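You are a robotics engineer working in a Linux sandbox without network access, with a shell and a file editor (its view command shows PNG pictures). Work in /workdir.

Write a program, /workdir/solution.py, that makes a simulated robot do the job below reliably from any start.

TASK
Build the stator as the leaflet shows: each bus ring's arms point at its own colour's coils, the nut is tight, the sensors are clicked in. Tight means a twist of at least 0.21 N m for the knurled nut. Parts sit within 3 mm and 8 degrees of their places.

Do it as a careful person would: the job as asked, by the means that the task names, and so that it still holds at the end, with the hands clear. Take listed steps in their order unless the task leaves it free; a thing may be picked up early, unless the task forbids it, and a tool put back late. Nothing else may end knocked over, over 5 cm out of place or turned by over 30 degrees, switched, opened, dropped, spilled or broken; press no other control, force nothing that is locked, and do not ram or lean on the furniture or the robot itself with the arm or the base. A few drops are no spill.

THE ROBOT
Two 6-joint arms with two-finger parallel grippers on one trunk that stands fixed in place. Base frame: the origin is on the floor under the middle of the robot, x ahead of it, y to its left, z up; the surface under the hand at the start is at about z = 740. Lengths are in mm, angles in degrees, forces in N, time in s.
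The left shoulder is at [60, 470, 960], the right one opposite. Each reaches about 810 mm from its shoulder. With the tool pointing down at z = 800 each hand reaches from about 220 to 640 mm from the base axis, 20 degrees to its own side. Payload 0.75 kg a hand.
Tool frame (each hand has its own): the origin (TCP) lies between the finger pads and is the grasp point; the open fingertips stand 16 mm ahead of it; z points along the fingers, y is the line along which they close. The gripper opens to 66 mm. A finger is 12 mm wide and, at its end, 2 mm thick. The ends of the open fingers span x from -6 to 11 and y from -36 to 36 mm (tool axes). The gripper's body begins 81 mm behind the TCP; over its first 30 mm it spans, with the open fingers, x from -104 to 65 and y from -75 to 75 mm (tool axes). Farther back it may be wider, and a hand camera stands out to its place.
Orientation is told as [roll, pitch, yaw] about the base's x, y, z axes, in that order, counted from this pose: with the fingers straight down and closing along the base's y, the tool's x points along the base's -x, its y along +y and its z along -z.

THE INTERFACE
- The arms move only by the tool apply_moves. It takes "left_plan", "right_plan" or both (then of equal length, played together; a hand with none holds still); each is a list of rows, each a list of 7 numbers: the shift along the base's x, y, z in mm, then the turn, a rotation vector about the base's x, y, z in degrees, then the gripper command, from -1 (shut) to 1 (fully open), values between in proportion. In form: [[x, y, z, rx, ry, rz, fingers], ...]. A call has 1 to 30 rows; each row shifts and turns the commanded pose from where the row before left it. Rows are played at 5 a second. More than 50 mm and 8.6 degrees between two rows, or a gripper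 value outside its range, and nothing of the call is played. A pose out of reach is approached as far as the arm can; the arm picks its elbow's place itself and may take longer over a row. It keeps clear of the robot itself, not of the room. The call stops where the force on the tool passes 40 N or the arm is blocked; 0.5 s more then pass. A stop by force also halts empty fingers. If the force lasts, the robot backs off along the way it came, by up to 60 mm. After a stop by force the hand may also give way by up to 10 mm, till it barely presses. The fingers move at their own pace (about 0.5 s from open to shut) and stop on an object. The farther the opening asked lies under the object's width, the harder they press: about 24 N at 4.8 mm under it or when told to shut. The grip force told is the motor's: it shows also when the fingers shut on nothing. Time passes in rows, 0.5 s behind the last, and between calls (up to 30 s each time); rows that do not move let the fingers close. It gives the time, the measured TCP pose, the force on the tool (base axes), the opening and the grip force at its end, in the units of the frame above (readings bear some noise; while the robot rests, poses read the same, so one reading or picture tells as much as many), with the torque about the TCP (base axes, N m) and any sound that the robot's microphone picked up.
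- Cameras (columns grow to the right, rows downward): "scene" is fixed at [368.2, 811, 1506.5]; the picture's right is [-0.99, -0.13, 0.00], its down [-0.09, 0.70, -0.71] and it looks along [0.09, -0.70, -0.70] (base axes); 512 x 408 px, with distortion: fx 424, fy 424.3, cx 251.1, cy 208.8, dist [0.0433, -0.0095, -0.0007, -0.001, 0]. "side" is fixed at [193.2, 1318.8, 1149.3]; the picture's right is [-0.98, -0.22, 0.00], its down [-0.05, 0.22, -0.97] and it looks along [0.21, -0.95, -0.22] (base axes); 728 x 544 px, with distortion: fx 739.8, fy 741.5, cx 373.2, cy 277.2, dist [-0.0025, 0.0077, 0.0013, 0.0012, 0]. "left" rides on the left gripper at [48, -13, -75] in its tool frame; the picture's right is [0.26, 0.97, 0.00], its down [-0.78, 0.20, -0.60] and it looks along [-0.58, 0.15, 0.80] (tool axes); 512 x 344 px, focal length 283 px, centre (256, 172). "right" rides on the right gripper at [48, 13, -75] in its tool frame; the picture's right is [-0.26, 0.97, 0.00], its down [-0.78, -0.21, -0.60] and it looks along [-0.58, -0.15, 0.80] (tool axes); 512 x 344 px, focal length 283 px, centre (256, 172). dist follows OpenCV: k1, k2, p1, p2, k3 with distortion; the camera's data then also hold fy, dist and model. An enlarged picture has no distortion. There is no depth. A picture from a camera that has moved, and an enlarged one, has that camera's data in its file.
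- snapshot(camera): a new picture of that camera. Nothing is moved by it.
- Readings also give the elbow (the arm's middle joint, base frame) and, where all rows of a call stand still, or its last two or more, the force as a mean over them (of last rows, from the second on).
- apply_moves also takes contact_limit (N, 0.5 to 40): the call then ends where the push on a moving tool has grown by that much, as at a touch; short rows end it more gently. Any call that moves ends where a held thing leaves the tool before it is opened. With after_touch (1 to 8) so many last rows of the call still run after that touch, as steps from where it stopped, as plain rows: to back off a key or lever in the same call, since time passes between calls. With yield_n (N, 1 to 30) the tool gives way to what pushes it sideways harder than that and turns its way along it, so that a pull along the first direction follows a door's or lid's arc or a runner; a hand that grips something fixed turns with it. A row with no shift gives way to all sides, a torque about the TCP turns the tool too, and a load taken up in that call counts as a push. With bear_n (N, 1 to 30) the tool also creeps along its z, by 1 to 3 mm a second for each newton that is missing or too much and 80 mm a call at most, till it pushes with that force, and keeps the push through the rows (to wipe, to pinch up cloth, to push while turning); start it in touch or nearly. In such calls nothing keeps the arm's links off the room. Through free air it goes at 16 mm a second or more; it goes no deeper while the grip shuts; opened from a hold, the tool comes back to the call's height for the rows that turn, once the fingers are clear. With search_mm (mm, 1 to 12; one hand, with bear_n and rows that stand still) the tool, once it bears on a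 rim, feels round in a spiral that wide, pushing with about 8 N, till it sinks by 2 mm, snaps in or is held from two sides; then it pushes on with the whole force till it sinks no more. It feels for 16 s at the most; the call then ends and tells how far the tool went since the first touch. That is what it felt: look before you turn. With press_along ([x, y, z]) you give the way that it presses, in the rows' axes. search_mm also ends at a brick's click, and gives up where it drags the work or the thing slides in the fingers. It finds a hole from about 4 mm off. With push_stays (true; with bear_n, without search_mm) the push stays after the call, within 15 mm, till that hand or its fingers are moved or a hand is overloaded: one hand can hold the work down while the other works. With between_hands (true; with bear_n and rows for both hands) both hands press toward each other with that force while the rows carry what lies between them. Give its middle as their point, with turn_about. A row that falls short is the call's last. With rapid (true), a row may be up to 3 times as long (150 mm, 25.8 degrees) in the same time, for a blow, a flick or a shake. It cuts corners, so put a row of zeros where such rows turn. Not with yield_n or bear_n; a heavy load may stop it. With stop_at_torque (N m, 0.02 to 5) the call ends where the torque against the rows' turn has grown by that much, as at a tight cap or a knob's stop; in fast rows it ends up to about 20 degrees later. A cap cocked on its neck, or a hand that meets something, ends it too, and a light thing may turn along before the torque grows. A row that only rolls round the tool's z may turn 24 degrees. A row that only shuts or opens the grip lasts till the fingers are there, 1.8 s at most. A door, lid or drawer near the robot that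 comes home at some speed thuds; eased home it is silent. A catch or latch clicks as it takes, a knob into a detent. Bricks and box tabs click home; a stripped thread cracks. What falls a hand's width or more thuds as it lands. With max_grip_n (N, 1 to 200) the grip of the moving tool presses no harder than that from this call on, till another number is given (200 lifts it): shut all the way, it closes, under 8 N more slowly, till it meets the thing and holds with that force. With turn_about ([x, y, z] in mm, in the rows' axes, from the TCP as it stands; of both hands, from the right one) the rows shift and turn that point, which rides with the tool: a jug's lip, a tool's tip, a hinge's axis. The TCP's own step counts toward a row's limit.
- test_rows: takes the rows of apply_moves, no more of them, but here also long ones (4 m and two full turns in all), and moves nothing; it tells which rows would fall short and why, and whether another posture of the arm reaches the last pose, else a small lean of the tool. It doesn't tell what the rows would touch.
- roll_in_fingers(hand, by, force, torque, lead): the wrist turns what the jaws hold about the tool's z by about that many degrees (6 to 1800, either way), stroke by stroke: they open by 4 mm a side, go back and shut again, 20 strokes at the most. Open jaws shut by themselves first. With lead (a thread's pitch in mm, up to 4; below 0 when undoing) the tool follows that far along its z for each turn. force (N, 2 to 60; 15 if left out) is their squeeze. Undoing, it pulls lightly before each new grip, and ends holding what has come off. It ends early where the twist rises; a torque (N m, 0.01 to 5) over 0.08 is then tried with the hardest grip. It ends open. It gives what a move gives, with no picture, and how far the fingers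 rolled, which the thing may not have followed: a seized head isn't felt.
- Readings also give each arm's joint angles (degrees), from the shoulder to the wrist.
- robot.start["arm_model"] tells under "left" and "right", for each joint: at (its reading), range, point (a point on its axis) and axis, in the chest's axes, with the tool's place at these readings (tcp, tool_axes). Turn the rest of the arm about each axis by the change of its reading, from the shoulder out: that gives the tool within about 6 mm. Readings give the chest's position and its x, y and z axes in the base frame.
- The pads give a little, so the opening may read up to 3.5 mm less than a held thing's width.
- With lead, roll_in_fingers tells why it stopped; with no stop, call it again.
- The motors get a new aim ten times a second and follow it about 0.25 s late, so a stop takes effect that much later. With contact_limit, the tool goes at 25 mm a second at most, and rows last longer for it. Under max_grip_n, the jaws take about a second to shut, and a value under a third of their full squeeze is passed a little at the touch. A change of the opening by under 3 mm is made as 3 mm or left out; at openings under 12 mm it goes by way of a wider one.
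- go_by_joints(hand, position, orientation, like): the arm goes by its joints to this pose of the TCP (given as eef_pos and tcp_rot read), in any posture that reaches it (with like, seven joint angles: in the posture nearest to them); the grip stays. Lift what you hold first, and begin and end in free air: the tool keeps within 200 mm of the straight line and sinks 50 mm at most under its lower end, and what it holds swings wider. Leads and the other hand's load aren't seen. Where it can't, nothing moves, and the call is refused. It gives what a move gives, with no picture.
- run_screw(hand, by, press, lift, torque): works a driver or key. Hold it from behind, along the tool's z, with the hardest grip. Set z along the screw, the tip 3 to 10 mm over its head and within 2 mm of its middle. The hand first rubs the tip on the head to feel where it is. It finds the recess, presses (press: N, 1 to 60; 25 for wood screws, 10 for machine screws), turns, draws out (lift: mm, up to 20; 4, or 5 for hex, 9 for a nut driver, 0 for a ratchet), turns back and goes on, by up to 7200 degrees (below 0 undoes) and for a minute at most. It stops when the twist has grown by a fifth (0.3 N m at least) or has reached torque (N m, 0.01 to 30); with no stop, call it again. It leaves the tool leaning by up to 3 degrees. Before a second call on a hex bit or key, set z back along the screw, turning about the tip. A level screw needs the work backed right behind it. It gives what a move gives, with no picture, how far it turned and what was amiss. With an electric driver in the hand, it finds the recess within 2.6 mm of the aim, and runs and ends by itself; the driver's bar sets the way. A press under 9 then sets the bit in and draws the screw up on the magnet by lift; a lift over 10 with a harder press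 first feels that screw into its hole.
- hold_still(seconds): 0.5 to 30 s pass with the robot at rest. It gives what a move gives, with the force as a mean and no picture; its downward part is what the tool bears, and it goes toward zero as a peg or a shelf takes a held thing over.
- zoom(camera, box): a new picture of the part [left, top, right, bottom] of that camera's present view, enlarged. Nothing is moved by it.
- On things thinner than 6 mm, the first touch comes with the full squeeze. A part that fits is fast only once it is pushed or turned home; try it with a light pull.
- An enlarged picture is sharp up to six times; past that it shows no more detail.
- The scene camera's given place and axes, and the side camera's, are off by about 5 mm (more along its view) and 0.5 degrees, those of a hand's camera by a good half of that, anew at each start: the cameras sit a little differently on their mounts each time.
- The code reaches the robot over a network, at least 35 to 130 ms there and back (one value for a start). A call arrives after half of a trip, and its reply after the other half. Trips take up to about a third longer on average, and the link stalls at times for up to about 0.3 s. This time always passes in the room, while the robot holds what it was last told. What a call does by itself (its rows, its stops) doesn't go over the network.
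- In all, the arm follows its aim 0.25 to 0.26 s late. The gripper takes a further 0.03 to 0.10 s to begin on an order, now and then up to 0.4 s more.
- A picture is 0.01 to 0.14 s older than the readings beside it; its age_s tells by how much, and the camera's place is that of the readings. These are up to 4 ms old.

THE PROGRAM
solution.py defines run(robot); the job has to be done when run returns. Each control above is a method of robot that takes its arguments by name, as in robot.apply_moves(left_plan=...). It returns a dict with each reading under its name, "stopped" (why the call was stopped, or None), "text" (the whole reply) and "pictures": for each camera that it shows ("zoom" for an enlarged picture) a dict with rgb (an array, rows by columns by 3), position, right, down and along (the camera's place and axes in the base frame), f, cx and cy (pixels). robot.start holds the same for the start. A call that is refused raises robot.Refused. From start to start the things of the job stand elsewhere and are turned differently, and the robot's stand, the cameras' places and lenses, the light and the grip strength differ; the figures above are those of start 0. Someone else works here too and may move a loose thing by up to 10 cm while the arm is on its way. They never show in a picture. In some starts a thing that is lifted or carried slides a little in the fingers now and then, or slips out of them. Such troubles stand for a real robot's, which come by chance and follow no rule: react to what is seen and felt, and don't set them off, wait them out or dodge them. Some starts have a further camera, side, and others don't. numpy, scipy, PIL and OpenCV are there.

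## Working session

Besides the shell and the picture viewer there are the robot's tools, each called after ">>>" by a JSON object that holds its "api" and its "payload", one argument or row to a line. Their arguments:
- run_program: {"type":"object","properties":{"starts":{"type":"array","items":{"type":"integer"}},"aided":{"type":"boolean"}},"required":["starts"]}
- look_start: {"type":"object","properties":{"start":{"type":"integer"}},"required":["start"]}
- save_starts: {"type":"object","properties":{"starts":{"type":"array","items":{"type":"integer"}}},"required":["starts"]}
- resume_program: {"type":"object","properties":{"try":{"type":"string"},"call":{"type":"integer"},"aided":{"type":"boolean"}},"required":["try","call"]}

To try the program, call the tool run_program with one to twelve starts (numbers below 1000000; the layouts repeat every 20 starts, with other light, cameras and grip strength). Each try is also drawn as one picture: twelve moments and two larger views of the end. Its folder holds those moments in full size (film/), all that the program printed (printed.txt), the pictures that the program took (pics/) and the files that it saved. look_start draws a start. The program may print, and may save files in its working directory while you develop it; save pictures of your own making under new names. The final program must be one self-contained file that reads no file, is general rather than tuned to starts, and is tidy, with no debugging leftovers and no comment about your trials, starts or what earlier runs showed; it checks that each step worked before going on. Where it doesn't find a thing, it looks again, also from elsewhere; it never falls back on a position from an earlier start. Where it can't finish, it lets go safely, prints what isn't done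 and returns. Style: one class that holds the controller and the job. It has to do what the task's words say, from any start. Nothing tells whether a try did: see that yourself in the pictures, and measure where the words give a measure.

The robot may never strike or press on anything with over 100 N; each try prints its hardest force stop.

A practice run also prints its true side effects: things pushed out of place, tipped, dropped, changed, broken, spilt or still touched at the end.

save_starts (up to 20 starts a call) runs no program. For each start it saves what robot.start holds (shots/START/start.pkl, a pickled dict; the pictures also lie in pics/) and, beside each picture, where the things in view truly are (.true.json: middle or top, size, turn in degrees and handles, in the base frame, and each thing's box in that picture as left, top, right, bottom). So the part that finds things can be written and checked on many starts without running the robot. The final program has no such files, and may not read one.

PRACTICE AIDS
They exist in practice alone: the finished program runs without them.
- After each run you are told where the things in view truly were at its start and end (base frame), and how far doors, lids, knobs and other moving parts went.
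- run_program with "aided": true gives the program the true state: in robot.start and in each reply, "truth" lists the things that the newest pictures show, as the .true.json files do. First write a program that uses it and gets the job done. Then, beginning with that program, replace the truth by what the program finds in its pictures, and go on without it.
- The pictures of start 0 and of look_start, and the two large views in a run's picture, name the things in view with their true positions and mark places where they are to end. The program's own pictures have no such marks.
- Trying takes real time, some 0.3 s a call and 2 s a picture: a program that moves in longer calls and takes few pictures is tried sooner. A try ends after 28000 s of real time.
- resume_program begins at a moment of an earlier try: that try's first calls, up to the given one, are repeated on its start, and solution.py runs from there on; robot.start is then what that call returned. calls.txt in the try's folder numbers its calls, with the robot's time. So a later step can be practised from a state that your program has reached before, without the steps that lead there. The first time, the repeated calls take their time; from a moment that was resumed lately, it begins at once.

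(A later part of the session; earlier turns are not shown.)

```bash
cd /workdir && cat dev/arm.py dev/see.py dev/plan.py
```

```text
from models import *  # dev

HANDS = ("left", "right")
JOINT_AXES = np.eye(3)[[2, 1, 1, 2, 1, 2]]
JOINT_LOW, JOINT_HIGH = np.array([-120, -60, 18, -110, 12, -170]), np.array([120, 79, 150, 110, 122, 170])
JOINT_STIFFNESS = np.array([1.4, 5.0, 4.0, 0.8, 0.8, 0.3])


def arm_geometry(model, chest):
    """The shoulder's place, and the length of the link behind each joint."""
    points = np.array([model["point"][k] for k in (1, 3, 5)] + [model["tcp"]])
    upper, fore, hand = np.linalg.norm(np.diff(points, axis=0), axis=1)
    return points[0] + chest, (0, upper, fore, 0, 0, hand)


def joint_frames(arm, joints):
    """The pose of each joint, then that of the tool."""
    frame, frames = pose(arm[0]), []
    for axis, angle, length in zip(JOINT_AXES, joints, arm[1]):
        frames.append(frame @ pose(turn=axis * angle))
        frame = frames[-1] @ pose((0, 0, length))
    return frames + [frame]


def forward(arm, joints):
    return joint_frames(arm, joints)[-1]


def inverse(arm, tool):
    """The elbow-up joint angles for tool poses; out of reach, those of the stretched arm."""
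    _, upper, fore, _, _, hand = arm[1]
    x, y, z = np.moveaxis(tool[..., :3, 3] - hand * tool[..., :3, 2] - arm[0], -1, 0)
    elbow = np.arccos(np.clip((x * x + y * y + z * z - upper ** 2 - fore ** 2) / (2 * upper * fore), -1, 1))
    shoulder = np.arctan2(np.hypot(x, y), z) - np.arctan2(fore * np.sin(elbow), upper + fore * np.cos(elbow))
    base, lean = np.arctan2(y, x), shoulder + elbow
    ahead, left, up = np.moveaxis(tool[..., :3, :3], (-2, -1), (0, 1))
    out, side = np.cos(base) * ahead + np.sin(base) * left, np.cos(base) * left - np.sin(base) * ahead
    across, along = np.cos(lean) * out - np.sin(lean) * up, np.sin(lean) * out + np.cos(lean) * up
    wrist = [np.arctan2(side[2], across[2]), np.arccos(np.clip(along[2], -1, 1)), np.arctan2(along[1], -along[0])]
    return np.degrees(np.stack([base, shoulder, elbow, *wrist], -1))


def trailing(arm, joints):
    """By how much the joints' aims must lead them against sag and friction: turning back, and turning on."""
    load = np.linalg.norm((joint_frames(arm, joints)[4][:3, 3] - arm[0])[:2]) / 500 - 1
    sag = np.array([0, -1.3 - 1.7 * load, -0.15, 0, -0.1, 0])
    friction = np.array([0.14, 0.88 + 0.9 * load, 0.38, 0.14, 0.16, 0.2])
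    return np.array([sag - friction, sag + friction])


def bending(arm, joints, force):
    """By how much the joints' aims must lead them for the tool to push with a force."""
    *frames, tool = joint_frames(arm, joints)
    torques = [frame[:3, :3] @ axis @ np.cross(tool[:3, 3] - frame[:3, 3], force) for frame, axis in zip(frames, JOINT_AXES)]
    return np.array(torques) / 1000 / JOINT_STIFFNESS


def limit_margins(joints):
    return np.minimum(joints - JOINT_LOW, JOINT_HIGH - joints)


def tool_pose(position, yaw, pitch=0.0):
    """Fingers down at this yaw; a positive pitch leans them away from the camera's side."""
    return pose(position, rot((0, 0, yaw)) @ rot((0, -pitch, 0)) @ DOWN)


def row_between(start, end):
    return np.r_[end[:3, 3] - start[:3, 3], rotvec(end[:3, :3] @ start[:3, :3].T)]
from arm import *  # dev

CELL, MAP_CORNER, MAP_SIZE = 2.0, np.array([100.0, -760.0]), (420, 800)
MAP_POINTS = np.stack(np.meshgrid(*[np.arange(n) for n in MAP_SIZE], indexing="ij"), -1) * CELL + MAP_CORNER
ERROR_SPREAD = np.r_[[1.3] * 6, 2.5, 2.5, 3, 0.4, 0.4, 0.01, 0.3, 0.3, 1, 0.4, 0.4, 0.4]
SLACK_SPREAD = np.array([0.05, 0.05, 0.08, 0.15, 0.15, 0.15])
SHAPE_SPREAD = np.array([0.15, 0.15, 0.25, 0.1, 0.1, 0.1])


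def cells(points):
    """The map cells under these points, as an index."""
    index = np.round((np.asarray(points)[..., :2] - MAP_CORNER) / CELL).astype(int)
    return index[..., 0].clip(0, MAP_SIZE[0] - 1), index[..., 1].clip(0, MAP_SIZE[1] - 1)


def from_above(view, camera, image, height):
    """A picture laid onto the map at a height, and where the view really shows the map."""
    seen = carry(inv(camera), np.dstack([MAP_POINTS, np.full(MAP_SIZE, height)]))
    pixels = project(view, seen).clip(-9, 2000)
    steep = np.linalg.norm(seen, axis=2) < 2.2 * (camera[2, 3] - height)
    return lookup(image, pixels), is_free(view, pixels) & (seen[..., 2] > 15) & steep


def disc_centres(view, camera, radius, height, count=2):
    """The likeliest middles of a level circle."""
    image, shown = from_above(view, camera, view["image"], height)
    layers = edge_layers(image, cv2.erode(shown.astype(np.uint8), np.ones((3, 3))))
    half = int(radius / CELL) + 2
    v, u = np.mgrid[-half:half + 1, -half:half + 1]
    ring, angle = np.abs(np.hypot(u, v) - radius / CELL) < 1, np.arctan2(v, u)
    score = sum(cv2.filter2D(layer, -1, (ring * wave(2 * angle)).astype(np.float32) / ring.sum())
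                for layer, wave in zip(layers, (np.cos, np.sin)))
    peaks = np.argwhere((score >= cv2.dilate(score, np.ones((15, 15)))) & (score > 0.1))
    return [MAP_POINTS[tuple(peak)] for peak in sorted(peaks, key=lambda peak: -score[tuple(peak)])[:count]]


def paint_shares(view, mask):
    counts = np.bincount(view["paint"][mask & (view["free"] > 0)], minlength=len(PAINTS))
    return dict(zip(PAINTS, counts / max(counts.sum(), 1)))


def appearance(view, kind, frame):
    """How much of a shape's place is in sight, the colours in it, those just beside it and those round it."""
    points = carry(frame, CORES[kind])
    if points[:, 2].min() < 15:
        return 0.0, None, None, None
    scale = view["f"] / frame[2, 3]
    inside, beside, around = (silhouette(view, points, margin) for margin in (0, 1.5 + scale, 2 + 9 * scale))
    area = cv2.contourArea(cv2.convexHull(project(view, points).astype(np.float32)))
    shown = (inside & (view["free"] > 0)).sum() / max(area, 1)
    near = silhouette(view, points, 3 + 2.5 * scale) & ~beside
    return shown, paint_shares(view, inside), paint_shares(view, near), paint_shares(view, around & ~beside)


GOOD_MATCH = {"stator": 0.4, "coil": 0.45, "ring": 0.45, "washer": 0.45, "nut": 0.45, "sensor": 0.38, "holder": 0.35}
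FILL = {"coil": 0.3, "ring": 0.65, "washer": 0.7, "nut": 0.6, "sensor": 0.9, "holder": 0.85}
SURE_MATCH = 0.68
from see import *  # dev

PARK = {"left": (330, 520, 980), "right": (330, -520, 980)}
HARD_MARGIN, SOFT_MARGIN = np.array([3, 0.8, 3, 5, 3, 4]), np.array([10, 6, 14, 25, 15, 15])
PLATFORM = np.float32(135 * (MAP_POINTS[..., 0] < 182))
STROKE, THREAD, TIGHT = 158.0, 8.5, 0.31
LOOK_BACK = pose((0, 0, -45))
RADII = {kind: np.hypot(*corners[:, :2].T).max() for kind, corners in CORNERS.items()} | {"sensor": 19.0}
STATOR_CIRCLES = np.array([[0, 0, 92], [103, -35, 35], [103, 35, 35]])


def coil_seats(*angles):
    return [flat(0, 0, DISC_TOP, angle) @ pose((COIL_RADIUS, 0, 0)) for angle in angles]


STEPS = [("coil", "red", coil_seats(-15, 15, 165, 195)),
         ("coil", "yellow", coil_seats(45, 75, 225, 255)),
         ("coil", "blue", coil_seats(105, 135, 285, 315)),
         ("ring", "red", [flat(0, 0, BOSS_TOP, 0)]),
         ("ring", "yellow", [flat(0, 0, BOSS_TOP + 9, 60)]),
         ("ring", "blue", [flat(0, 0, BOSS_TOP + 18, 120)]),
         ("washer", None, [flat(0, 0, BOSS_TOP + 27)]),
         ("nut", None, [flat(0, 0, BOSS_TOP + 35)]),
         ("sensor", None, [flat(SOCKET_RADIUS, k * SOCKET_PITCH, SOCKET_FLOOR, 0) for k in (-1, 0, 1)])]
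ENTRIES = {"coil": TOOTH_TOP, "ring": HEX_TOP, "washer": STUD_TOP, "nut": STUD_TOP, "sensor": SOCKET_TOP}


def headings(*angles):
    return [rot((0, 0, angle))[:, 0] for angle in angles]


# Ways to pinch a part: its point between the pads, the lines to close along, its width, how far
# the tips may pass that point, and how much worse than the best way this is.
PINCHES = {
    "coil": [((0, 0, 12), headings(0), 42, 3, 0.0), ((0, 0, 12), headings(90), 44, 1, 0.6),
             ((0, 0, 12), [(0, 0, 1)], 24, 6, 0.3)],
    "ring": [((0, 0, 4.5), headings(90), 52, 3, 0.0), ((0, 0, 4.5), headings(48, 69, 111, 132), 52, 3, 0.2)],
    "washer": [((0, 0, 4), headings(*range(0, 180, 30)), 48, 2.5, 0.0)],
    "nut": [((0, 0, 9.5), headings(*range(0, 180, 30)), 32, 5, 0.0)],
    "sensor": [((0, 0, 27), headings(90), 15.8, 4, 0.0), ((0, 0, 27), headings(0), 11.4, 4, 0.1),
               ((0, 0, 17), [(0, 0, 1)], 33.9, 4, 0.4)],
}


def grasps_of(kind):
    """Fingertip poses in a part's frame that suit one of its rests, with widths and costs."""
    grasps = []
    for rest, (middle, lines, width, depth, cost) in product(RESTS.get(kind, [UPRIGHT]), PINCHES[kind]):
        up, height = rest[2, :3], carry(rest, middle)[2]
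        for line, flip, tilt in product(np.array(lines, float), (1, -1), range(-50, 51, 10)):
            if abs(line @ up) < 0.35:
                along = rot(line * tilt) @ unit(line * (line @ up) - up)
                axes = np.c_[np.cross(flip * line, along), flip * line, along]
                beyond = min(depth, (height - 1.5 - 5.2 * abs(axes[:, 0] @ up)) / -(along @ up))
                aside = TIP[0, 3] if kind == "nut" else 0
                grasps.append(SimpleNamespace(pose=pose(middle, axes) @ pose((aside, 0, beyond)), width=width,
                                              cost=cost, final=along[2] < -0.9999 and cost < 0.3))
    return grasps


GRASPS = {kind: grasps_of(kind) for kind in PINCHES}
BODY = np.array([*product(np.linspace(-107, 62, 9), np.linspace(-75, 75, 7), [-99]),
                 *product([-138, -60, 62], np.linspace(-60, 60, 5), [-129, -170]),
                 *product([35, 62], [-30, 0, 30], [-86]), *product([-45, 45], [-45, 0, 45], [-215])])


def finger_points(opening):
    return np.array([[x, side * (opening / 2 + y), -back]
                     for back in (0, 6, 13, 21, 30, 41, 55, 75) for side in (-1, 1)
                     for x in (-5.2 - 0.15 * back, 0, 5.2 + 0.22 * back) for y in (0, 0.9 + 0.39 * back)])


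def grown(image, by):
    size = 2 * int(round(by / CELL)) + 1
    return cv2.dilate(image.astype(np.float32), cv2.getStructuringElement(cv2.MORPH_ELLIPSE, (size, size)))


def raise_heights(heights, kind, place):
    """Enters a thing into a map of heights over the bench."""
    corners = carry(place, CORNERS[kind])
    window = tuple(slice(index.min(), index.max() + 1) for index in cells(corners))
    for planes in moved(place, SHAPES[kind])[1]:
        rise = np.where(np.abs(planes[:, 2]) < 1e-6, 1e-6, planes[:, 2])
        limits = (planes[:, 3] + 0.5 - MAP_POINTS[window] @ planes[:, :2].T) / rise
        top, bottom = limits[..., rise > 0].min(-1), limits[..., rise < 0].max(-1)
        heights[window] = np.maximum(heights[window], np.where(top > bottom, top - TABLE, 0))


def clearance(heights, tips, points):
    """For each fingertip pose, how far these points of the hand stay above the height map."""
    result = np.empty(len(tips))
    for k in range(0, len(tips), 2000):
        spots = points @ tips[k:k + 2000, :3, :3].transpose(0, 2, 1) + tips[k:k + 2000, None, :3, 3]
        result[k:k + 2000] = (spots[..., 2] - TABLE - heights[cells(spots)]).min(1)
    return result


def raised(frame, by):
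    return pose((0, 0, by)) @ frame


def to_segments(points, start, shifts):
    """The distance of each point from each straight way that begins at start."""
    away = points[:, None] - start
    share = ((away * shifts).sum(-1) / np.maximum((shifts ** 2).sum(-1), 1e-9)).clip(0, 1)
    return np.linalg.norm(away - share[..., None] * shifts, axis=-1)
```

```bash
cd /workdir && cat dev/cls_see.py
```

```text
from plan import *  # dev


class StatorBuilder:
    """Drives both arms, keeps track of what lies where, and builds the stator."""

    def __init__(self, robot):
        self.robot = robot
        start = robot.start
        self.arms = {hand: arm_geometry(start["arm_model"][hand], start["chest position"]) for hand in HANDS}
        self.sounds = ""
        self.take(start)
        self.command = dict(self.read)
        self.aim = dict(self.joints)
        self.opening = {hand: 66.0 for hand in HANDS}
        self.lead = {hand: np.zeros((2, 6)) for hand in HANDS}
        views = {hand: make_view(start["pictures"][hand]) for hand in HANDS}
        self.lenses = {hand: {key: views[hand][key] for key in ("f", "centre", "free")} for hand in HANDS}
        self.told = {hand: inv(self.read[hand]) @ views[hand]["pose"] for hand in HANDS}
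        self.mounts = {hand: inv(TIP) @ self.told[hand] for hand in HANDS}
        self.mats = {hand: np.array([125.0, 137.0, 126.0]) for hand in HANDS}
        self.last_sighted = dict(self.joints)
        self.spans = {hand: np.arange(24) + 24 * k for k, hand in enumerate(HANDS)}
        self.state = np.zeros(48)
        self.covariance = np.diag(np.tile(np.r_[ERROR_SPREAD, SLACK_SPREAD], 2) ** 2)
        self.things, self.stator, self.held = [], None, None
        self.mat_votes, self.pale_votes = np.zeros(MAP_SIZE), np.zeros(MAP_SIZE)
        self.bench, self.backdrop = np.zeros(MAP_SIZE, bool), np.zeros(MAP_SIZE, np.float32)
        self.parked = {hand: True for hand in HANDS}

    def take(self, reply):
        self.reply = reply
        self.sounds += reply.get("heard") or ""
        turns = {hand: Rotation.from_euler("xyz", reply[hand + "_tcp_rot"], degrees=True) for hand in HANDS}
        self.read = {hand: pose(reply[hand + "_eef_pos"], turns[hand].as_matrix() @ DOWN) for hand in HANDS}
        self.joints = {hand: inverse(self.arms[hand], self.read[hand]) for hand in HANDS}

    # ---- Where the hands and the things truly are: one filter for the arms' errors and the things' places.

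    def corrections(self, hand, errors=None):
        errors = self.state[self.spans[hand]] if errors is None else errors
        shoulder = self.arms[hand][0]
        return (pose(shoulder + errors[6:9], errors[9:12]) @ pose(-shoulder), errors[:6] + errors[18:],
                TIP @ pose(errors[12:15], errors[15:18]))

    def tip(self, hand, joints=None, errors=None):
        """The pose of the middle between the fingertips."""
        base, offsets, tool = self.corrections(hand, errors)
        return base @ forward(self.arms[hand], (self.joints[hand] if joints is None else joints) + offsets) @ tool

    def joints_for(self, hand, tip):
        base, offsets, tool = self.corrections(hand)
        return inverse(self.arms[hand], inv(base) @ tip @ inv(tool)) - offsets

    def camera(self, view, errors=None):
        return self.tip(view["hand"], view["joints"], errors) @ self.mounts[view["hand"]]

    def place_of(self, thing):
        if thing is self.held:
            return self.tip(thing.hand) @ thing.grip
        if thing.seat is not None:
            return self.place_of(self.stator) @ thing.seat
        x, y, yaw = self.state[thing.span]
        return flat(x, y, TABLE, yaw) @ thing.rest

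    def add_thing(self, kind, colour, place, rest):
        thing = SimpleNamespace(number=len(self.state), kind=kind, colour=colour, seat=None, goal=None,
                                failures=0.0, span=len(self.state) + np.arange(3))
        self.state, self.covariance = np.pad(self.state, (0, 3)), np.pad(self.covariance, (0, 3))
        self.things.append(thing)
        self.set_place(thing, place, rest)
        return thing

    def set_place(self, thing, place, rest, spread=8.0):
        ground = place @ inv(rest)
        thing.rest, self.state[thing.span] = rest, [*ground[:2, 3], yaw_of(ground)]
        self.covariance[thing.span] = self.covariance[:, thing.span] = 0
        self.covariance[thing.span, thing.span] = spread ** 2

    def expect(self, view, thing):
        """A thing's pose in a view, its covariance, and how that pose goes with the filter's state."""
        span, place = self.spans[view["hand"]], self.place_of(thing)
        frame = inv(self.camera(view)) @ place
        rates = np.zeros((6, len(self.state)))
        for index, nudge in zip(span[:18], np.eye(24)):
            rates[:, index] = offset(frame, inv(self.camera(view, self.state[span] + 0.1 * nudge)) @ place) / 0.1
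        rates[:, span[18:]] = rates[:, span[:6]]
        ground = place @ inv(thing.rest)
        for index, nudge in zip(thing.span, (pose((0.1, 0, 0)) @ ground, pose((0, 0.1, 0)) @ ground,
                                             ground @ flat(0, 0, 0, 0.1))):
            rates[:, index] = offset(place, nudge @ thing.rest) / 0.1
        own = SHAPE_SPREAD * (1 if thing.kind == "stator" else [1.5, 1.5, 2, 5, 5, 5])
        return frame, rates @ self.covariance @ rates.T + np.diag(own ** 2), rates

    def shape_of(self, thing):
        parts = [moved(part.seat, SHAPES[part.kind]) for part in self.things if part.seat is not None]
        return join(SHAPES["stator"], *parts) if thing.kind == "stator" else SHAPES[thing.kind]

    def sight(self, view, thing):
        """Fits a known thing in a view and learns from it. Gives how well it matched, 0 if not at all."""
        frame, spread, rates = self.expect(view, thing)
        shape = self.shape_of(thing)
        doubt = np.sqrt(np.trace(spread[:3, :3])) * view["f"] / max(np.linalg.norm(frame[:3, 3]), 50)
        guess = slide_search(view, shape, frame, 4 + 2.5 * doubt)[1]
        fit = fit_edges(view, shape, guess, 4 * spread, anchor=frame)
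        change, weight = offset(frame, fit["pose"]), np.linalg.inv(spread)
        self.note("sight", view, thing, fit, change, change @ weight @ change)  # log
        if fit["match"] < GOOD_MATCH[thing.kind] or fit["count"] < 25 or change @ weight @ change > 60:
            return 0.0
        gain = self.covariance @ rates.T @ weight
        self.state = self.state + gain @ change
        self.covariance = self.covariance - gain @ (spread - np.linalg.inv(fit["info"] / 4 + weight)) @ gain.T
        view["seen"].append(thing)
        return fit["match"]

    # ---- Looking

    def picture(self, hand):
        view = make_view(self.robot.snapshot(camera=hand)["pictures"][hand])
        self.joints[hand] = inverse(self.arms[hand], view["pose"] @ inv(self.told[hand]))
        view.update(hand=hand, joints=self.joints[hand], opening=self.reply[hand + "_opening"], seen=[])
        return view

    def prepare(self, view):
        """Masks the fingers, sorts the colours, and lets the filter forget the slack of the last posture."""
        hand = view["hand"]
        for hull in finger_hulls(view["opening"]):
            view["free"][silhouette(view, carry(inv(self.mounts[hand]), hull), 4)] = 0
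        pixels = np.argwhere(view["free"][::4, ::4])[:, ::-1] * 4.0
        ground = on_level(view, self.camera(view), pixels, TABLE)
        bare = (np.abs(ground[:, 0] - 465) < 175) & (np.abs(ground[:, 1] - 100) < 450)
        if self.stator:
            bare &= np.linalg.norm(ground - self.place_of(self.stator)[:3, 3], axis=1) > 150
        if bare.sum() > 300:
            self.mats[hand] = np.median(lookup(view["image"], pixels[bare]), 0)
        view["paint"] = paint(view, self.mats[hand])
        slack = self.spans[hand][18:]
        kept = np.exp(-np.abs(view["joints"] - self.last_sighted[hand]).max() / 12)
        self.state[slack] *= kept
        self.covariance[slack] *= kept
        self.covariance[:, slack] *= kept
        self.covariance[slack, slack] += (1 - kept ** 2) * SLACK_SPREAD ** 2
        self.last_sighted[hand] = view["joints"]
        return view

    def calibrate_mount(self, hand, views):
        """Finds the camera's true place from where it sees the hand's own fingertips."""
        guess, shifts = inv(self.mounts[hand]), []
        for view in views:
            outline = finger_outline(view["opening"])
            fit = fit_edges(view, outline, slide_search(view, outline, guess, 25)[1],
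                            [5, 5, 5, 0.02, 0.02, 0.02], anchor=guess)
            shifts.append((fit["match"], offset(fit["pose"], guess)[:3]))
            del view["layers"]
        best = sorted(shifts, key=lambda shift: -shift[0])[:3]
        self.note("mount", hand, shifts)  # log
        self.mounts[hand] = pose(np.median([shift for _, shift in best], 0)) @ self.mounts[hand]

    def best_pose(self, view, kind, spot, reach):
        """Tries every way in which a part may rest near a spot. Gives score, colour, place and rest."""
        camera, shape, guesses = self.camera(view), SHAPES[kind], []
        pixel = project(view, carry(inv(camera), spot))
        for rest in RESTS.get(kind, [UPRIGHT]):
            middle = carry(rest, CORES[kind])[:, 2].max() * 0.7
            x, y, _ = on_level(view, camera, pixel, TABLE + middle)
            scale = view["f"] / np.linalg.norm(spot - camera[:3, 3])
            tries = [slide_search(view, shape, inv(camera) @ flat(x, y, TABLE, yaw) @ rest, reach * scale)
                     for yaw in np.arange(0, PERIODS[kind] if rest[2, 2] > 0.9 else 360, 15)]
            guesses += [(frame, rest) for _, frame in sorted(tries, key=lambda one: -one[0])[:3]]
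        height = 1 + self.doubt(view["hand"])
        results = []
        for frame, rest in guesses:
            place = self.rested(camera @ frame, rest, camera[:3, 3])
            turn = np.kron(np.eye(2), rest[:3, :3])
            spread = turn.T @ np.diag(np.square([6, 6, height, 0.7, 0.7, 10])) @ turn
            fit = fit_edges(view, shape, inv(camera) @ place, spread, widths=(3, 2, 1.4, 1, 0.7, 0.7))
            shown, inside, beside, around = appearance(view, kind, fit["pose"])
            if shown > 0.55 and fit["count"] >= 16:
                colour = max(LOOKS[kind][0], key=inside.get)
                filled = min(inside[colour] / FILL[kind], 1)
                score = fit["match"] + 0.5 * (filled - 1) - 0.5 * beside[colour] - max(0.5 - around["mat"], 0)
                results.append((score, colour, self.rested(camera @ fit["pose"], rest, camera[:3, 3]), rest,
                                (fit["match"], filled, beside[colour], around["mat"], shown)))
        return max(results, key=lambda result: result[0], default=(0.0,))

    def doubt(self, hand):
        """How far the height of a hand may be off."""
        span, joints = self.spans[hand], self.last_sighted[hand]
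        rates = [self.tip(hand, joints, self.state[span] + nudge)[2, 3] for nudge in np.eye(24)]
        rates = np.array(rates) - self.tip(hand, joints)[2, 3]
        return float(np.sqrt(rates @ self.covariance[np.ix_(span, span)] @ rates))

    @staticmethod
    def rested(place, rest, eye):
        """The pose on the bench that looks from the eye like this one."""
        ground = place @ inv(rest)
        sight = ground[:3, 3] - eye
        x, y, _ = eye + sight * (TABLE - eye[2]) / sight[2]
        return flat(x, y, TABLE, yaw_of(ground)) @ rest

    def find_stator(self, view):
        camera, shape, best = self.camera(view), SHAPES["stator"], {"match": 0.0}
        for x, y in disc_centres(view, camera, 91, TABLE + 10):
            tries = [slide_search(view, shape, inv(camera) @ flat(x, y, TABLE, yaw), 12) for yaw in range(0, 30, 5)]
            frame = max(tries, key=lambda one: one[0])[1]
            fit = fit_edges(view, shape, frame, [8, 8, 8, 2, 2, 5], widths=(5, 4, 3, 2, 1.4, 1, 0.7))
            if fit["count"] > 250 and fit["match"] > best["match"]:
                best = fit
        if best["match"] < 0.4:
            return
        tab = np.array([[x, y, 12.8] for x in (97, 123) for y in (-52, -20, 20, 52)])
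        frames = [best["pose"] @ flat(0, 0, 0, 30 * k) for k in range(12)]
        pixels = np.array([project(view, carry(frame, tab)) for frame in frames])
        colours = lookup(view["paint"].astype(np.float32), pixels.round())
        votes = np.where(is_free(view, pixels), 1.0 * (colours == PAINTS.index("pale"))
                         - (colours == PAINTS.index("mat")), 0).sum(1)
        frame = frames[np.argmax(votes)]
        self.note("stator", view, best, votes)  # log
        if votes.max() >= 3 and votes.max() >= np.sort(votes)[-2] + 2:
            place = self.rested(camera @ frame, UPRIGHT, camera[:3, 3])
            if self.stator:
                self.set_place(self.stator, place, UPRIGHT)
            else:
                self.stator = self.add_thing("stator", None, place, UPRIGHT)
            self.sight(view, self.stator)

    def outline(self, view, thing, margin=3):
        return silhouette(view, carry(inv(self.camera(view)) @ self.place_of(thing), CORNERS[thing.kind]), margin)

    def check_grip(self, view):
        """Measures how the held part sits in the fingers, and hides it from further searches."""
        thing, to_camera = self.held, inv(self.mounts[view["hand"]])
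        turn = np.kron(np.eye(2), thing.grip[:3, :3])
        spread, fits = turn.T @ np.diag(np.square([4, 1, 4, 2, 10, 5])) @ turn, []
        for tilt in (0, -12, 12):
            frame = to_camera @ pose(turn=(0, tilt, 0)) @ thing.grip
            guess = slide_search(view, SHAPES[thing.kind], frame, 15)[1]
            fits.append(fit_edges(view, SHAPES[thing.kind], guess, spread, anchor=frame))
        fit = max(fits, key=lambda one: one["match"] - 0.05 * (one is not fits[0]))
        self.note("grip", view, thing, fit, offset(thing.grip, inv(to_camera) @ fit["pose"]))  # log
        if fit["match"] > GOOD_MATCH[thing.kind] - 0.1:
            thing.grip = inv(to_camera) @ fit["pose"]
            view["seen"].append(thing)
        view["free"][self.outline(view, thing, 4)] = 0
        view.pop("layers", None)

    def check_stator(self, view):
        if self.stator:
            frame = inv(self.camera(view)) @ self.place_of(self.stator)
            if len(edge_points(view, SHAPES["stator"], frame)[0]) > 80 and self.sight(view, self.stator):
                return
        self.find_stator(view)

    def check_pockets(self, view, holder):
        """Looks for the white dots of sensors that stand in the holder."""
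        for along in (-36, 0, 36):
            place = self.place_of(holder) @ flat(along, 0, 0, 90) @ POCKET
            if any(np.linalg.norm((self.place_of(thing) - place)[:2, 3]) < 12 for thing in self.loose()):
                continue
            frame = inv(self.camera(view)) @ place
            shown, inside, _, _ = appearance(view, "sensor", frame)
            dot = silhouette(view, carry(frame, np.c_[ngon(4, 8), np.full(8, 33.9)]))
            if shown > 0.7:  # log
                self.note("pocket", view, along, inside["dark"], paint_shares(view, dot))  # log
            if shown > 0.7 and inside["dark"] > 0.6 and 0.12 < paint_shares(view, dot)["pale"] < 0.7:
                self.sight(view, self.add_thing("sensor", None, place, POCKET))

    def take_stock(self, view):
        """Checks the things that a view should show, and adds those that it shows besides."""
        camera = self.camera(view)
        known = np.zeros(view["free"].shape, bool)
        for thing in self.things:
            if thing is self.stator or thing.seat is not None:
                known |= self.outline(view, thing)
        for thing in [thing for thing in self.things if thing.seat is None and thing not in (self.stator, self.held)]:
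            shown, inside, _, _ = appearance(view, thing.kind, inv(camera) @ self.place_of(thing))
            match = self.sight(view, thing) if shown > 0.5 else None
            if match == 0 and shown > 0.7 and inside["mat"] > 0.6:
                self.things.remove(thing)
            elif match and match < SURE_MATCH and shown > 0.7 and thing.kind == "coil":
                self.discover(view, ["coil"], self.place_of(thing)[:3, 3] + [0, 0, 15], match)
            if match and thing.kind == "holder":
                self.check_pockets(view, thing)
            if shown > 0 and match != 0:
                known |= self.outline(view, thing)
        for colour in ("red", "yellow", "blue", "pale", "dark"):
            mask = ((view["paint"] == PAINTS.index(colour)) & (view["free"] > 0) & ~known).astype(np.uint8)
            _, _, stats, centres = cv2.connectedComponentsWithStats(cv2.morphologyEx(mask, cv2.MORPH_OPEN, np.ones((2, 2))))
            for pixel, count in zip(centres[1:], stats[1:, cv2.CC_STAT_AREA]):
                spot = on_level(view, camera, pixel, TABLE + 10)
                sight, depth = np.linalg.norm(spot - camera[:3, 3]), carry(inv(camera), spot)[2]
                area = count * depth ** 3 / sight / view["f"] ** 2
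                kinds = [kind for kind, (colours, low, high) in LOOKS.items() if colour in colours and low < area < high]
                if kinds and spot[0] > BENCH_EDGE and sight < min(600, 2.4 * (camera[2, 3] - TABLE)):
                    self.discover(view, kinds, spot)
        for holder, sensor in product([thing for thing in self.things if thing.kind == "holder"], self.loose("sensor")):
            x, y, _ = np.abs((inv(self.place_of(holder)) @ self.place_of(sensor))[:3, 3])
            if x < 64 and y < 17 and sensor is not self.held and sensor.rest is not POCKET and sensor in self.things:
                self.things.remove(sensor)
        view["known"] = known

    def discover(self, view, kinds, spot, rival=0.0):
        """Enters the part that lies at a spot, in place of any that was thought to lie there."""
        found = {kind: self.best_pose(view, kind, spot, 14 if kind != "holder" else 30) for kind in kinds}
        kind = max(found, key=lambda name: found[name][0])
        self.note("discover", view, kind, spot, found)  # log
        if found[kind][0] < max(0.42, rival + 0.03):
            return
        _, colour, place, rest, _ = found[kind]
        near = [thing for thing in self.things if thing.seat is None and thing not in (self.stator, self.held)
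                and np.linalg.norm((self.place_of(thing) - place)[:2, 3]) < 18]
        if any(thing.kind != kind and thing in view["seen"] for thing in near):
            return
        self.things = [thing for thing in self.things if thing not in near]
        thing = self.add_thing(kind, colour if kind in ("coil", "ring") else None, place, rest)
        if self.sight(view, thing) and kind == "holder":
            self.check_pockets(view, thing)

    def chart(self, view):
        """Maps the bench mat, and the leaflet or wall that rises behind it."""
        view["free"][view["known"]] = 0
        for votes, colour in ((self.mat_votes, "mat"), (self.pale_votes, "pale")):
            share, shown = from_above(view, self.camera(view), np.float32(view["paint"] == PAINTS.index(colour)), TABLE)
            votes += share * shown
        mat = (self.mat_votes > 0.7).astype(np.uint8)
        tall = cv2.morphologyEx(np.uint8(self.pale_votes > 3 * self.mat_votes + 0.5), cv2.MORPH_CLOSE, np.ones((9, 9)))
        tall = cv2.morphologyEx(tall, cv2.MORPH_OPEN, np.ones((20, 40)))
        behind = np.maximum.accumulate((tall > 0) & (np.cumsum(mat, 0) > 60), 0)
        self.backdrop = np.minimum(2.2 * CELL * np.cumsum(behind, 0), 300).astype(np.float32)
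        mat = cv2.morphologyEx(mat, cv2.MORPH_OPEN, np.ones((5, 5)))
        self.bench = (cv2.morphologyEx(np.maximum(mat, self.heights() > 0), cv2.MORPH_CLOSE, np.ones((40, 40))) > 0) & ~behind

    def study(self, view):
        self.prepare(view)
        if self.held:
            self.check_grip(view)
        self.check_stator(view)
        self.take_stock(view)
        self.note("view", view)  # log
        return view

    def look(self, hand):
        return self.study(self.picture(hand))

    def outlooks(self, hand):
        """Poses for looking over the bench, each with the ground that it shows."""
        view = dict(self.lenses[hand], free=self.lenses[hand]["free"].copy())
        for hull in finger_hulls(66):
            view["free"][silhouette(view, carry(inv(self.mounts[hand]), hull), 4)] = 0
        view["free"] = cv2.erode(view["free"], np.ones((35, 35)), borderValue=0)
        ground = np.dstack([MAP_POINTS, np.full(MAP_SIZE, TABLE)])[::10, ::10]
        side = 1 if hand == "right" else -1
        for heading, out, turn, pitch in product(range(-30, 76, 15), (260, 340, 420, 490), (-45, 0, 45), (-18, 0)):
            x, y, _ = self.arms[hand][0] + rot((0, 0, side * heading)) @ (out, 0, 0)
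            tip = tool_pose((x, y, TABLE + 200), side * heading + turn, pitch)
            if x > 200 and np.isfinite(self.strain(hand, tip)):
                seen = carry(inv(tip @ self.mounts[hand]), ground)
                yield hand, tip, is_free(view, project(view, seen)) & (seen[..., 2] > 0) & (np.linalg.norm(seen, axis=2) < 460)

    def scan(self, wanted, hands=HANDS):
        """Takes the picture that shows most of the wanted ground, and strikes that ground off."""
        hand, tip, shown = max((outlook for hand in hands for outlook in self.outlooks(hand)),
                               key=lambda outlook: wanted[outlook[2]].sum() * (0.85 if self.parked[outlook[0]] else 1))
        wanted[shown] *= 0.08
        self.opening[hand] = 66.0
        self.travel(hand, tip, 30.0)
        return self.picture(hand)

    def ground_near(self, middle, spread):
        spots = MAP_POINTS[::10, ::10]
        nearer = np.min([np.linalg.norm(spots - arm[0][:2], axis=2) for arm in self.arms.values()], 0)
        return np.exp(-0.5 * ((spots - middle) ** 2).sum(2) / spread ** 2) * (nearer < 730) * (spots[..., 0] > BENCH_EDGE)

    def missing(self):
        """The kinds of things of which fewer are known than the job takes."""
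        wanted = [("stator", None, [UPRIGHT])] + STEPS
        return [(kind, colour) for kind, colour, seats in wanted
                if sum((thing.kind, thing.colour) == (kind, colour) for thing in self.things) < len(seats)]

    def survey(self):
        """Looks over the whole bench with both hands' cameras."""
        for hand in HANDS:
            self.go_to(hand, inverse(self.arms[hand], tool_pose(PARK[hand], 0)))
        wanted = self.ground_near((470, 80), 330)
        views = [self.scan(wanted, [hand]) for hand in HANDS for _ in range(4)]
        for hand in HANDS:
            self.calibrate_mount(hand, [view for view in views if view["hand"] == hand])
        for view in sorted(views, key=lambda view: -len(disc_centres(view, self.camera(view), 91, TABLE + 10))):
            self.chart(self.study(view))
        for _ in range(12):
            if not self.missing():
                break
            self.chart(self.study(self.scan(wanted)))

    def search(self, middle):
        """Looks round a place, and farther and farther from it, until nothing is missing."""
        wanted = self.ground_near(middle, 90) + 0.01 * self.ground_near(middle, 400)
        for _ in range(10):
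            self.study(self.scan(wanted))
            if not self.missing():
                break
```

```bash
cd /workdir && cat dev/cls_move.py dev/cls_plan.py
```

```text
    # ---- Moving

    def leads(self, hand, joints):
        return trailing(self.arms[hand], joints) + self.lead[hand]

    def go_to(self, hand, aim):
        """Sets the joints' aims outright, so that the commanded pose is known exactly."""
        target = forward(self.arms[hand], aim)
        turn = Rotation.from_matrix(target[:3, :3] @ DOWN).as_euler("xyz", degrees=True)
        try:
            self.take(self.robot.go_by_joints(hand=hand, position=target[:3, 3].tolist(), orientation=turn.tolist(),
                                              like=self.reply[hand + "_joint angles"]))
        except self.robot.Refused as refusal:
            self.note("refused", refusal)  # log
            self.command[hand], self.aim[hand] = self.read[hand], self.joints[hand]
        else:
            self.command[hand], self.aim[hand] = target, aim

    def play(self, hand, rows, **options):
        """Plays rows; where the robot stops them, holds the arm there and raises Trouble."""
        for k in range(0, len(rows), 30):
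            self.take(self.robot.apply_moves(**{hand + "_plan": rows[k:k + 30]}, **options))
            stop = self.reply["stopped"]
            if stop:
                self.go_to(hand, self.joints[hand] + self.leads(hand, self.joints[hand]).mean(0))
                raise Trouble(stop)

    def line(self, hand, start, end, step):
        """Joint angles that take the fingertips straight from one posture to another, easing out."""
        shares = np.linspace(0, 1, 9)
        tips = [self.tip(hand, start + share * (end - start)) for share in shares]
        turn = 8 * max(np.linalg.norm(row_between(a, b)[3:]) for a, b in zip(tips, tips[1:]))
        first, shift = tips[0][:3, 3], tips[-1][:3, 3] - tips[0][:3, 3]
        steps = np.ones(int(np.ceil(max(np.linalg.norm(shift) / step, turn / 7.5) + 0.6)))
        steps[-1] = 0.35
        path = []
        for share in np.cumsum(steps) / steps.sum():
            blend = start + share * (end - start)
            joints = self.joints_for(hand, pose(first + share * shift, self.tip(hand, blend)[:3, :3]))
            path.append(joints if limit_margins(joints).min() > 0 and np.abs(joints - blend).max() < 60 else blend)
        return path

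    def rows_to(self, hand, aim, force=(0, 0, 0)):
        self.aim[hand] = aim
        aim = aim + bending(self.arms[hand], aim, force)
        target = forward(self.arms[hand], aim.clip(JOINT_LOW - 4, JOINT_HIGH + 1))
        row, self.command[hand] = row_between(self.command[hand], target), target
        parts = int(np.ceil(max(np.linalg.norm(row[:3]) / 49.5, np.linalg.norm(row[3:]) / 8.5, 0.5)))
        return [[*map(float, row / parts), self.opening[hand] / 33 - 1]] * parts

    def move(self, hand, *goals, step=44.0, learn=np.inf, force=(0, 0, 0)):
        """Takes the fingertips through these poses, pushing with a force, and gives the miss as a shift and a turn.

        Each joint is led by as much as it has been trailing; a miss over learn counts as a touch, not as trailing."""
        path = [self.joints[hand]]
        for goal in goals:
            path += self.line(hand, path[-1], self.joints_for(hand, goal).clip(JOINT_LOW, JOINT_HIGH), step)
        reached, run, rows = path[0], np.zeros(6), []
        for joints in path[1:]:
            change, (back, on) = joints - reached, self.leads(hand, joints)
            moving = np.abs(change) > 0.03
            run, reached = np.where(moving, change, run), np.where(moving, joints, reached)
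            rows += self.rows_to(hand, np.where(moving, joints + np.where(change > 0, on, back), self.aim[hand]), force)
        self.play(hand, rows)
        miss = row_between(goals[-1], self.tip(hand))
        self.note("move", hand, miss, self.aim[hand] - self.joints[hand], run, self.leads(hand, path[-1]), learn, len(rows))  # log
        if np.linalg.norm(miss[:3]) < learn:
            lag = (reached - self.joints[hand]).clip(-1, 1) * (run != 0) * (np.abs(run) < 2.5)
            self.lead[hand] += lag * np.where([run < 0, run > 0], 0.45, 0.2)
        return miss

    def settle(self, hand, goal, within, tries):
        """Moves to a pose and corrects until the readings agree with it."""
        for _ in range(tries):
            miss = self.move(hand, goal, step=15.0, learn=7.0)
            if np.linalg.norm(miss[:2]) < within and abs(miss[2]) < 1.5 and np.abs(miss[3:]).max() < 1.2 * within:
                break
        return miss

    def relax(self, hand):
        """Stops pushing, where the hand is."""
        self.play(hand, self.rows_to(hand, self.joints[hand] + self.leads(hand, self.joints[hand]).mean(0)))

    def roll(self, hand, angle, step, **options):
        """Turns the last joint alone to an angle."""
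        by = angle - self.aim[hand][5]
        count = int(np.ceil(abs(by) / step + 1e-6))
        row = [0.0, 0.0, 0.0, *map(float, self.command[hand][:3, 2] * by / count), self.opening[hand] / 33 - 1]
        self.command[hand], self.aim[hand] = self.command[hand] @ flat(0, 0, 0, by), np.r_[self.aim[hand][:5], angle]
        self.play(hand, [row] * count, **options)

    def fingers(self, hand, opening):
        """Opens or shuts the fingers. A brief touch on the way, which reads as a lost hold, doesn't stop them."""
        self.opening[hand] = float(np.clip(opening, 0, 66))
        rows = [[0.0] * 6 + [self.opening[hand] / 33 - 1]]
        try:
            self.play(hand, rows)
        except Trouble:
            self.play(hand, rows)
        return self.reply[hand + "_opening"]

    def travel(self, hand, goal, margin=12.0):
        """Goes to a pose, no higher over the things between than it has to. The other arm makes room first."""
        other = HANDS[hand == "left"]
        if not self.parked[other]:
            self.park(other)
        self.parked[hand] = False
        self.cross(hand, goal, margin)

    def cross(self, hand, goal, margin):
        start = self.tip(hand)
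        path = self.line(hand, self.joints[hand], self.joints_for(hand, goal), 8.0)
        tips = np.array([self.tip(hand, joints) for joints in path])
        points = [BODY, finger_points(self.opening[hand])]
        if self.held:
            points.append(carry(self.held.grip, CORNERS[self.held.kind]))
        lacking = margin - clearance(grown(self.heights(), 14), tips, np.vstack(points))
        height = (tips[:, 2, 3] + lacking)[lacking > 0].max(initial=0)
        over = [raised(end, height - end[2, 3]) for end in (start, goal) if height > end[2, 3]]
        self.move(hand, *over, goal)

    def park(self, hand):
        self.parked[hand] = True
        self.cross(hand, tool_pose(PARK[hand], 0), 25.0)
    # ---- Planning

    def loose(self, kind=None, colour=None):
        return [thing for thing in self.things if thing.seat is None and thing.kind in ENTRIES
                and (kind is None or (thing.kind, thing.colour) == (kind, colour))]

    def heights(self, *without):
        heights = np.maximum(self.backdrop, PLATFORM)
        for thing in self.things:
            if thing is not self.held and thing not in without:
                raise_heights(heights, thing.kind, self.place_of(thing))
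        return heights

    def strain(self, hand, tips):
        """How near to its limits an arm comes for these poses; infinite beyond them."""
        margins = limit_margins(self.joints_for(hand, tips))
        cost = (np.maximum(1 - margins / SOFT_MARGIN, 0) ** 2).sum(-1)
        return np.where((margins < HARD_MARGIN).any(-1), np.inf, cost)

    def grasp_costs(self, thing, places, maps):
        """How awkward each grasp is for each hand at each place, as [hand, place, grasp]."""
        fine, coarse = maps
        costs = np.full((2, len(places), len(GRASPS[thing.kind])), np.inf)
        for index, grasp in enumerate(GRASPS[thing.kind]):
            tips = places @ grasp.pose
            at = np.flatnonzero((tips[:, 2, 2] < -0.45) & (np.abs(tips[:, 2, 1]) < 0.35))
            strains = np.array([np.maximum(self.strain(hand, tips[at]), self.strain(hand, tips[at] @ LOOK_BACK))
                                for hand in HANDS])
            reached = np.isfinite(strains).any(0)
            at, strains = at[reached], strains[:, reached]
            tips, fingers = tips[at], finger_points(min(grasp.width + 14, 66))
            body = np.minimum(clearance(coarse, tips, BODY), clearance(coarse, tips @ LOOK_BACK, BODY))
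            cost = grasp.cost + 1.5 * (1 + tips[:, 2, 2]) + 0.5 * (clearance(coarse, tips, fingers) < 0)
            cost += np.maximum(20 - body, 0) / 40
            costs[:, at, index] = np.where((body > 4) & (clearance(fine, tips, fingers) > 0.3), cost + strains, np.inf)
        return costs

    def seat_options(self, thing, seat):
        period = max(PERIODS[thing.kind], 30)
        return [seat @ flat(0, 0, 0, yaw) for yaw in range(0, 360, period)]

    def seat_costs(self, thing, seats, coarse):
        """How awkward it is for the left hand to bring a part to each seat with each grasp, as [seat, grasp]."""
        grasps, places = GRASPS[thing.kind], self.place_of(self.stator) @ np.array(seats)
        costs = np.full((len(seats), len(grasps)), np.inf)
        for index, grasp in enumerate(grasps):
            if grasp.final:
                tips = places @ grasp.pose
                costs[:, index] = np.maximum(self.strain("left", tips), self.strain("left", raised(tips, 60)))
                costs[clearance(coarse, tips, BODY) < 4, index] = np.inf
                if thing.kind == "nut":
                    costs[:, index] += np.abs(self.joints_for("left", tips)[:, 5]) / 200
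        return costs

    def free_places(self, thing, heights, keep_out):
        """Poses in which a part may be put down near its place or between the arms, and how cramped they are."""
        free = self.bench & (heights < 1) & ~keep_out
        room = CELL * cv2.distanceTransform(free.astype(np.uint8), cv2.DIST_L2, 5)[::10, ::10] - RADII[thing.kind]
        spots = MAP_POINTS[::10, ::10]
        farther = np.max([np.linalg.norm(spots - arm[0][:2], axis=2) for arm in self.arms.values()], 0)
        away = np.linalg.norm(spots - self.place_of(thing)[:2, 3], axis=2)
        sparse = np.indices(away.shape).sum(0) % 2 == 0
        usable = (room > 10) & ((farther < 690) | (sparse & (away < 230))) & (away > 15)
        turned = [flat(0, 0, 0, yaw) @ rest for rest in RESTS.get(thing.kind, [UPRIGHT])[:2 if thing.kind == "sensor" else 1]
                  for yaw in range(0, max(PERIODS[thing.kind], 30) if rest[2, 2] > 0.9 else 360, 30)]
        places = np.array([pose((x, y, TABLE)) for x, y in spots[usable]]).reshape(-1, 1, 4, 4) @ np.array(turned)
        cramped = np.maximum(35 - room[usable], 0) / 40 + away[usable] / 1500
        return places.reshape(-1, 4, 4), np.repeat(cramped, len(turned))

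    def route(self, thing, seats=None, keep_out=False, direct=False):
        """The first hop on the cheapest way of a part to one of these seats, or else to a handier place.

        A part that the left hand can't take upright as it lies gets there by way of places on the bench."""
        grasps, heights = GRASPS[thing.kind], self.heights(thing)
        maps = grown(heights, 4), grown(heights, 14)
        now = self.grasp_costs(thing, self.place_of(thing)[None], maps)[:, 0] + thing.failures
        finish = np.full(now.shape, np.inf)
        if seats:
            options = [(seat, option) for seat in seats for option in self.seat_options(thing, seat)]
            at_seats = self.seat_costs(thing, [option for _, option in options], grown(np.maximum(self.backdrop, PLATFORM), 14))
            finish[0], index = at_seats.min(0), np.argmin(now[0] + at_seats.min(0))
            cost = now[0, index] + finish[0, index]
            if cost < 1.6 or direct:
                return SimpleNamespace(cost=cost, thing=thing, hand="left", index=index, place=None,
                                       seat=options[np.argmin(at_seats[:, index])])
        else:
            finish[0] = [0 if grasp.final else np.inf for grasp in grasps]
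        places, cramped = self.free_places(thing, heights, keep_out)
        costs, onward = self.grasp_costs(thing, places, maps), finish
        for _ in range(3):
            ready = 1 + cramped + np.minimum((costs + onward[:, None]).min((0, 2)), np.inf if seats else 9)
            via = costs + ready[:, None]
            onward = np.minimum(finish, via.min(1, initial=np.inf))
        totals = now + via.min(1, initial=np.inf)
        side, index = np.unravel_index(np.argmin(totals), totals.shape)
        if seats and not totals[side, index] < cost:
            return self.route(thing, seats, direct=True)
        place = places[np.argmin(via[side, :, index])] if len(places) else None
        return SimpleNamespace(cost=totals[side, index], thing=thing, hand=HANDS[side], index=index, place=place, seat=None)

    def overreach(self, shifts):
        """How far the farthest seat would lie beyond the left arm's easy reach, were the stator shifted so."""
        shoulder, (_, upper, fore, *_) = self.arms["left"]
        seats = carry(self.place_of(self.stator), [seat[:3, 3] for *_, seats in STEPS for seat in seats])
        return np.linalg.norm(seats[:, None, :2] + shifts - shoulder[:2], axis=2).max(0) - 0.965 * (upper + fore)

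    def stator_way(self):
        """The handiest pull that brings the stator into reach, the parts in its way, and the ground it sweeps."""
        pulls = np.array([*product(range(15, 360, 30), range(20, 400, 10))])
        shifts = pulls[:, 1:] * np.array(headings(*pulls[:, 0] + yaw_of(self.place_of(self.stator))))[:, :2]
        beyond = self.overreach(shifts)
        pulls, shifts = (one[beyond <= max(-12, beyond.min())] for one in (pulls, shifts))
        circles = [(carry(self.place_of(self.stator), (x, y, 0))[:2], radius) for x, y, radius in STATOR_CIRCLES]
        things = [thing for thing in self.things if thing.seat is None and thing is not self.stator]
        middles = np.array([self.place_of(thing)[:2, 3] for thing in things]).reshape(-1, 2)
        gaps = np.min([to_segments(middles, middle, shifts) - radius for middle, radius in circles], 0)
        hits = gaps - np.array([RADII[thing.kind] for thing in things]).reshape(-1, 1) < 8
        room = CELL * cv2.distanceTransform(self.bench.astype(np.uint8), cv2.DIST_L2, 5)
        overhang = np.max([radius - room[cells(middle + shifts)] for middle, radius in circles], 0).clip(0)
        weights = np.array([100 if thing.kind in ENTRIES else 5000 for thing in things])
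        best = np.argmin(np.linalg.norm(shifts, axis=1) + weights @ hits + 20 * overhang - 0.3 * shifts[:, 1])
        swept = np.any([to_segments(MAP_POINTS.reshape(-1, 2), middle, shifts[[best]]) < radius + 5
                        for middle, radius in circles], 0)
        return pulls[best], [thing for thing, hit in zip(things, hits[:, best]) if hit], swept.reshape(MAP_SIZE)
```

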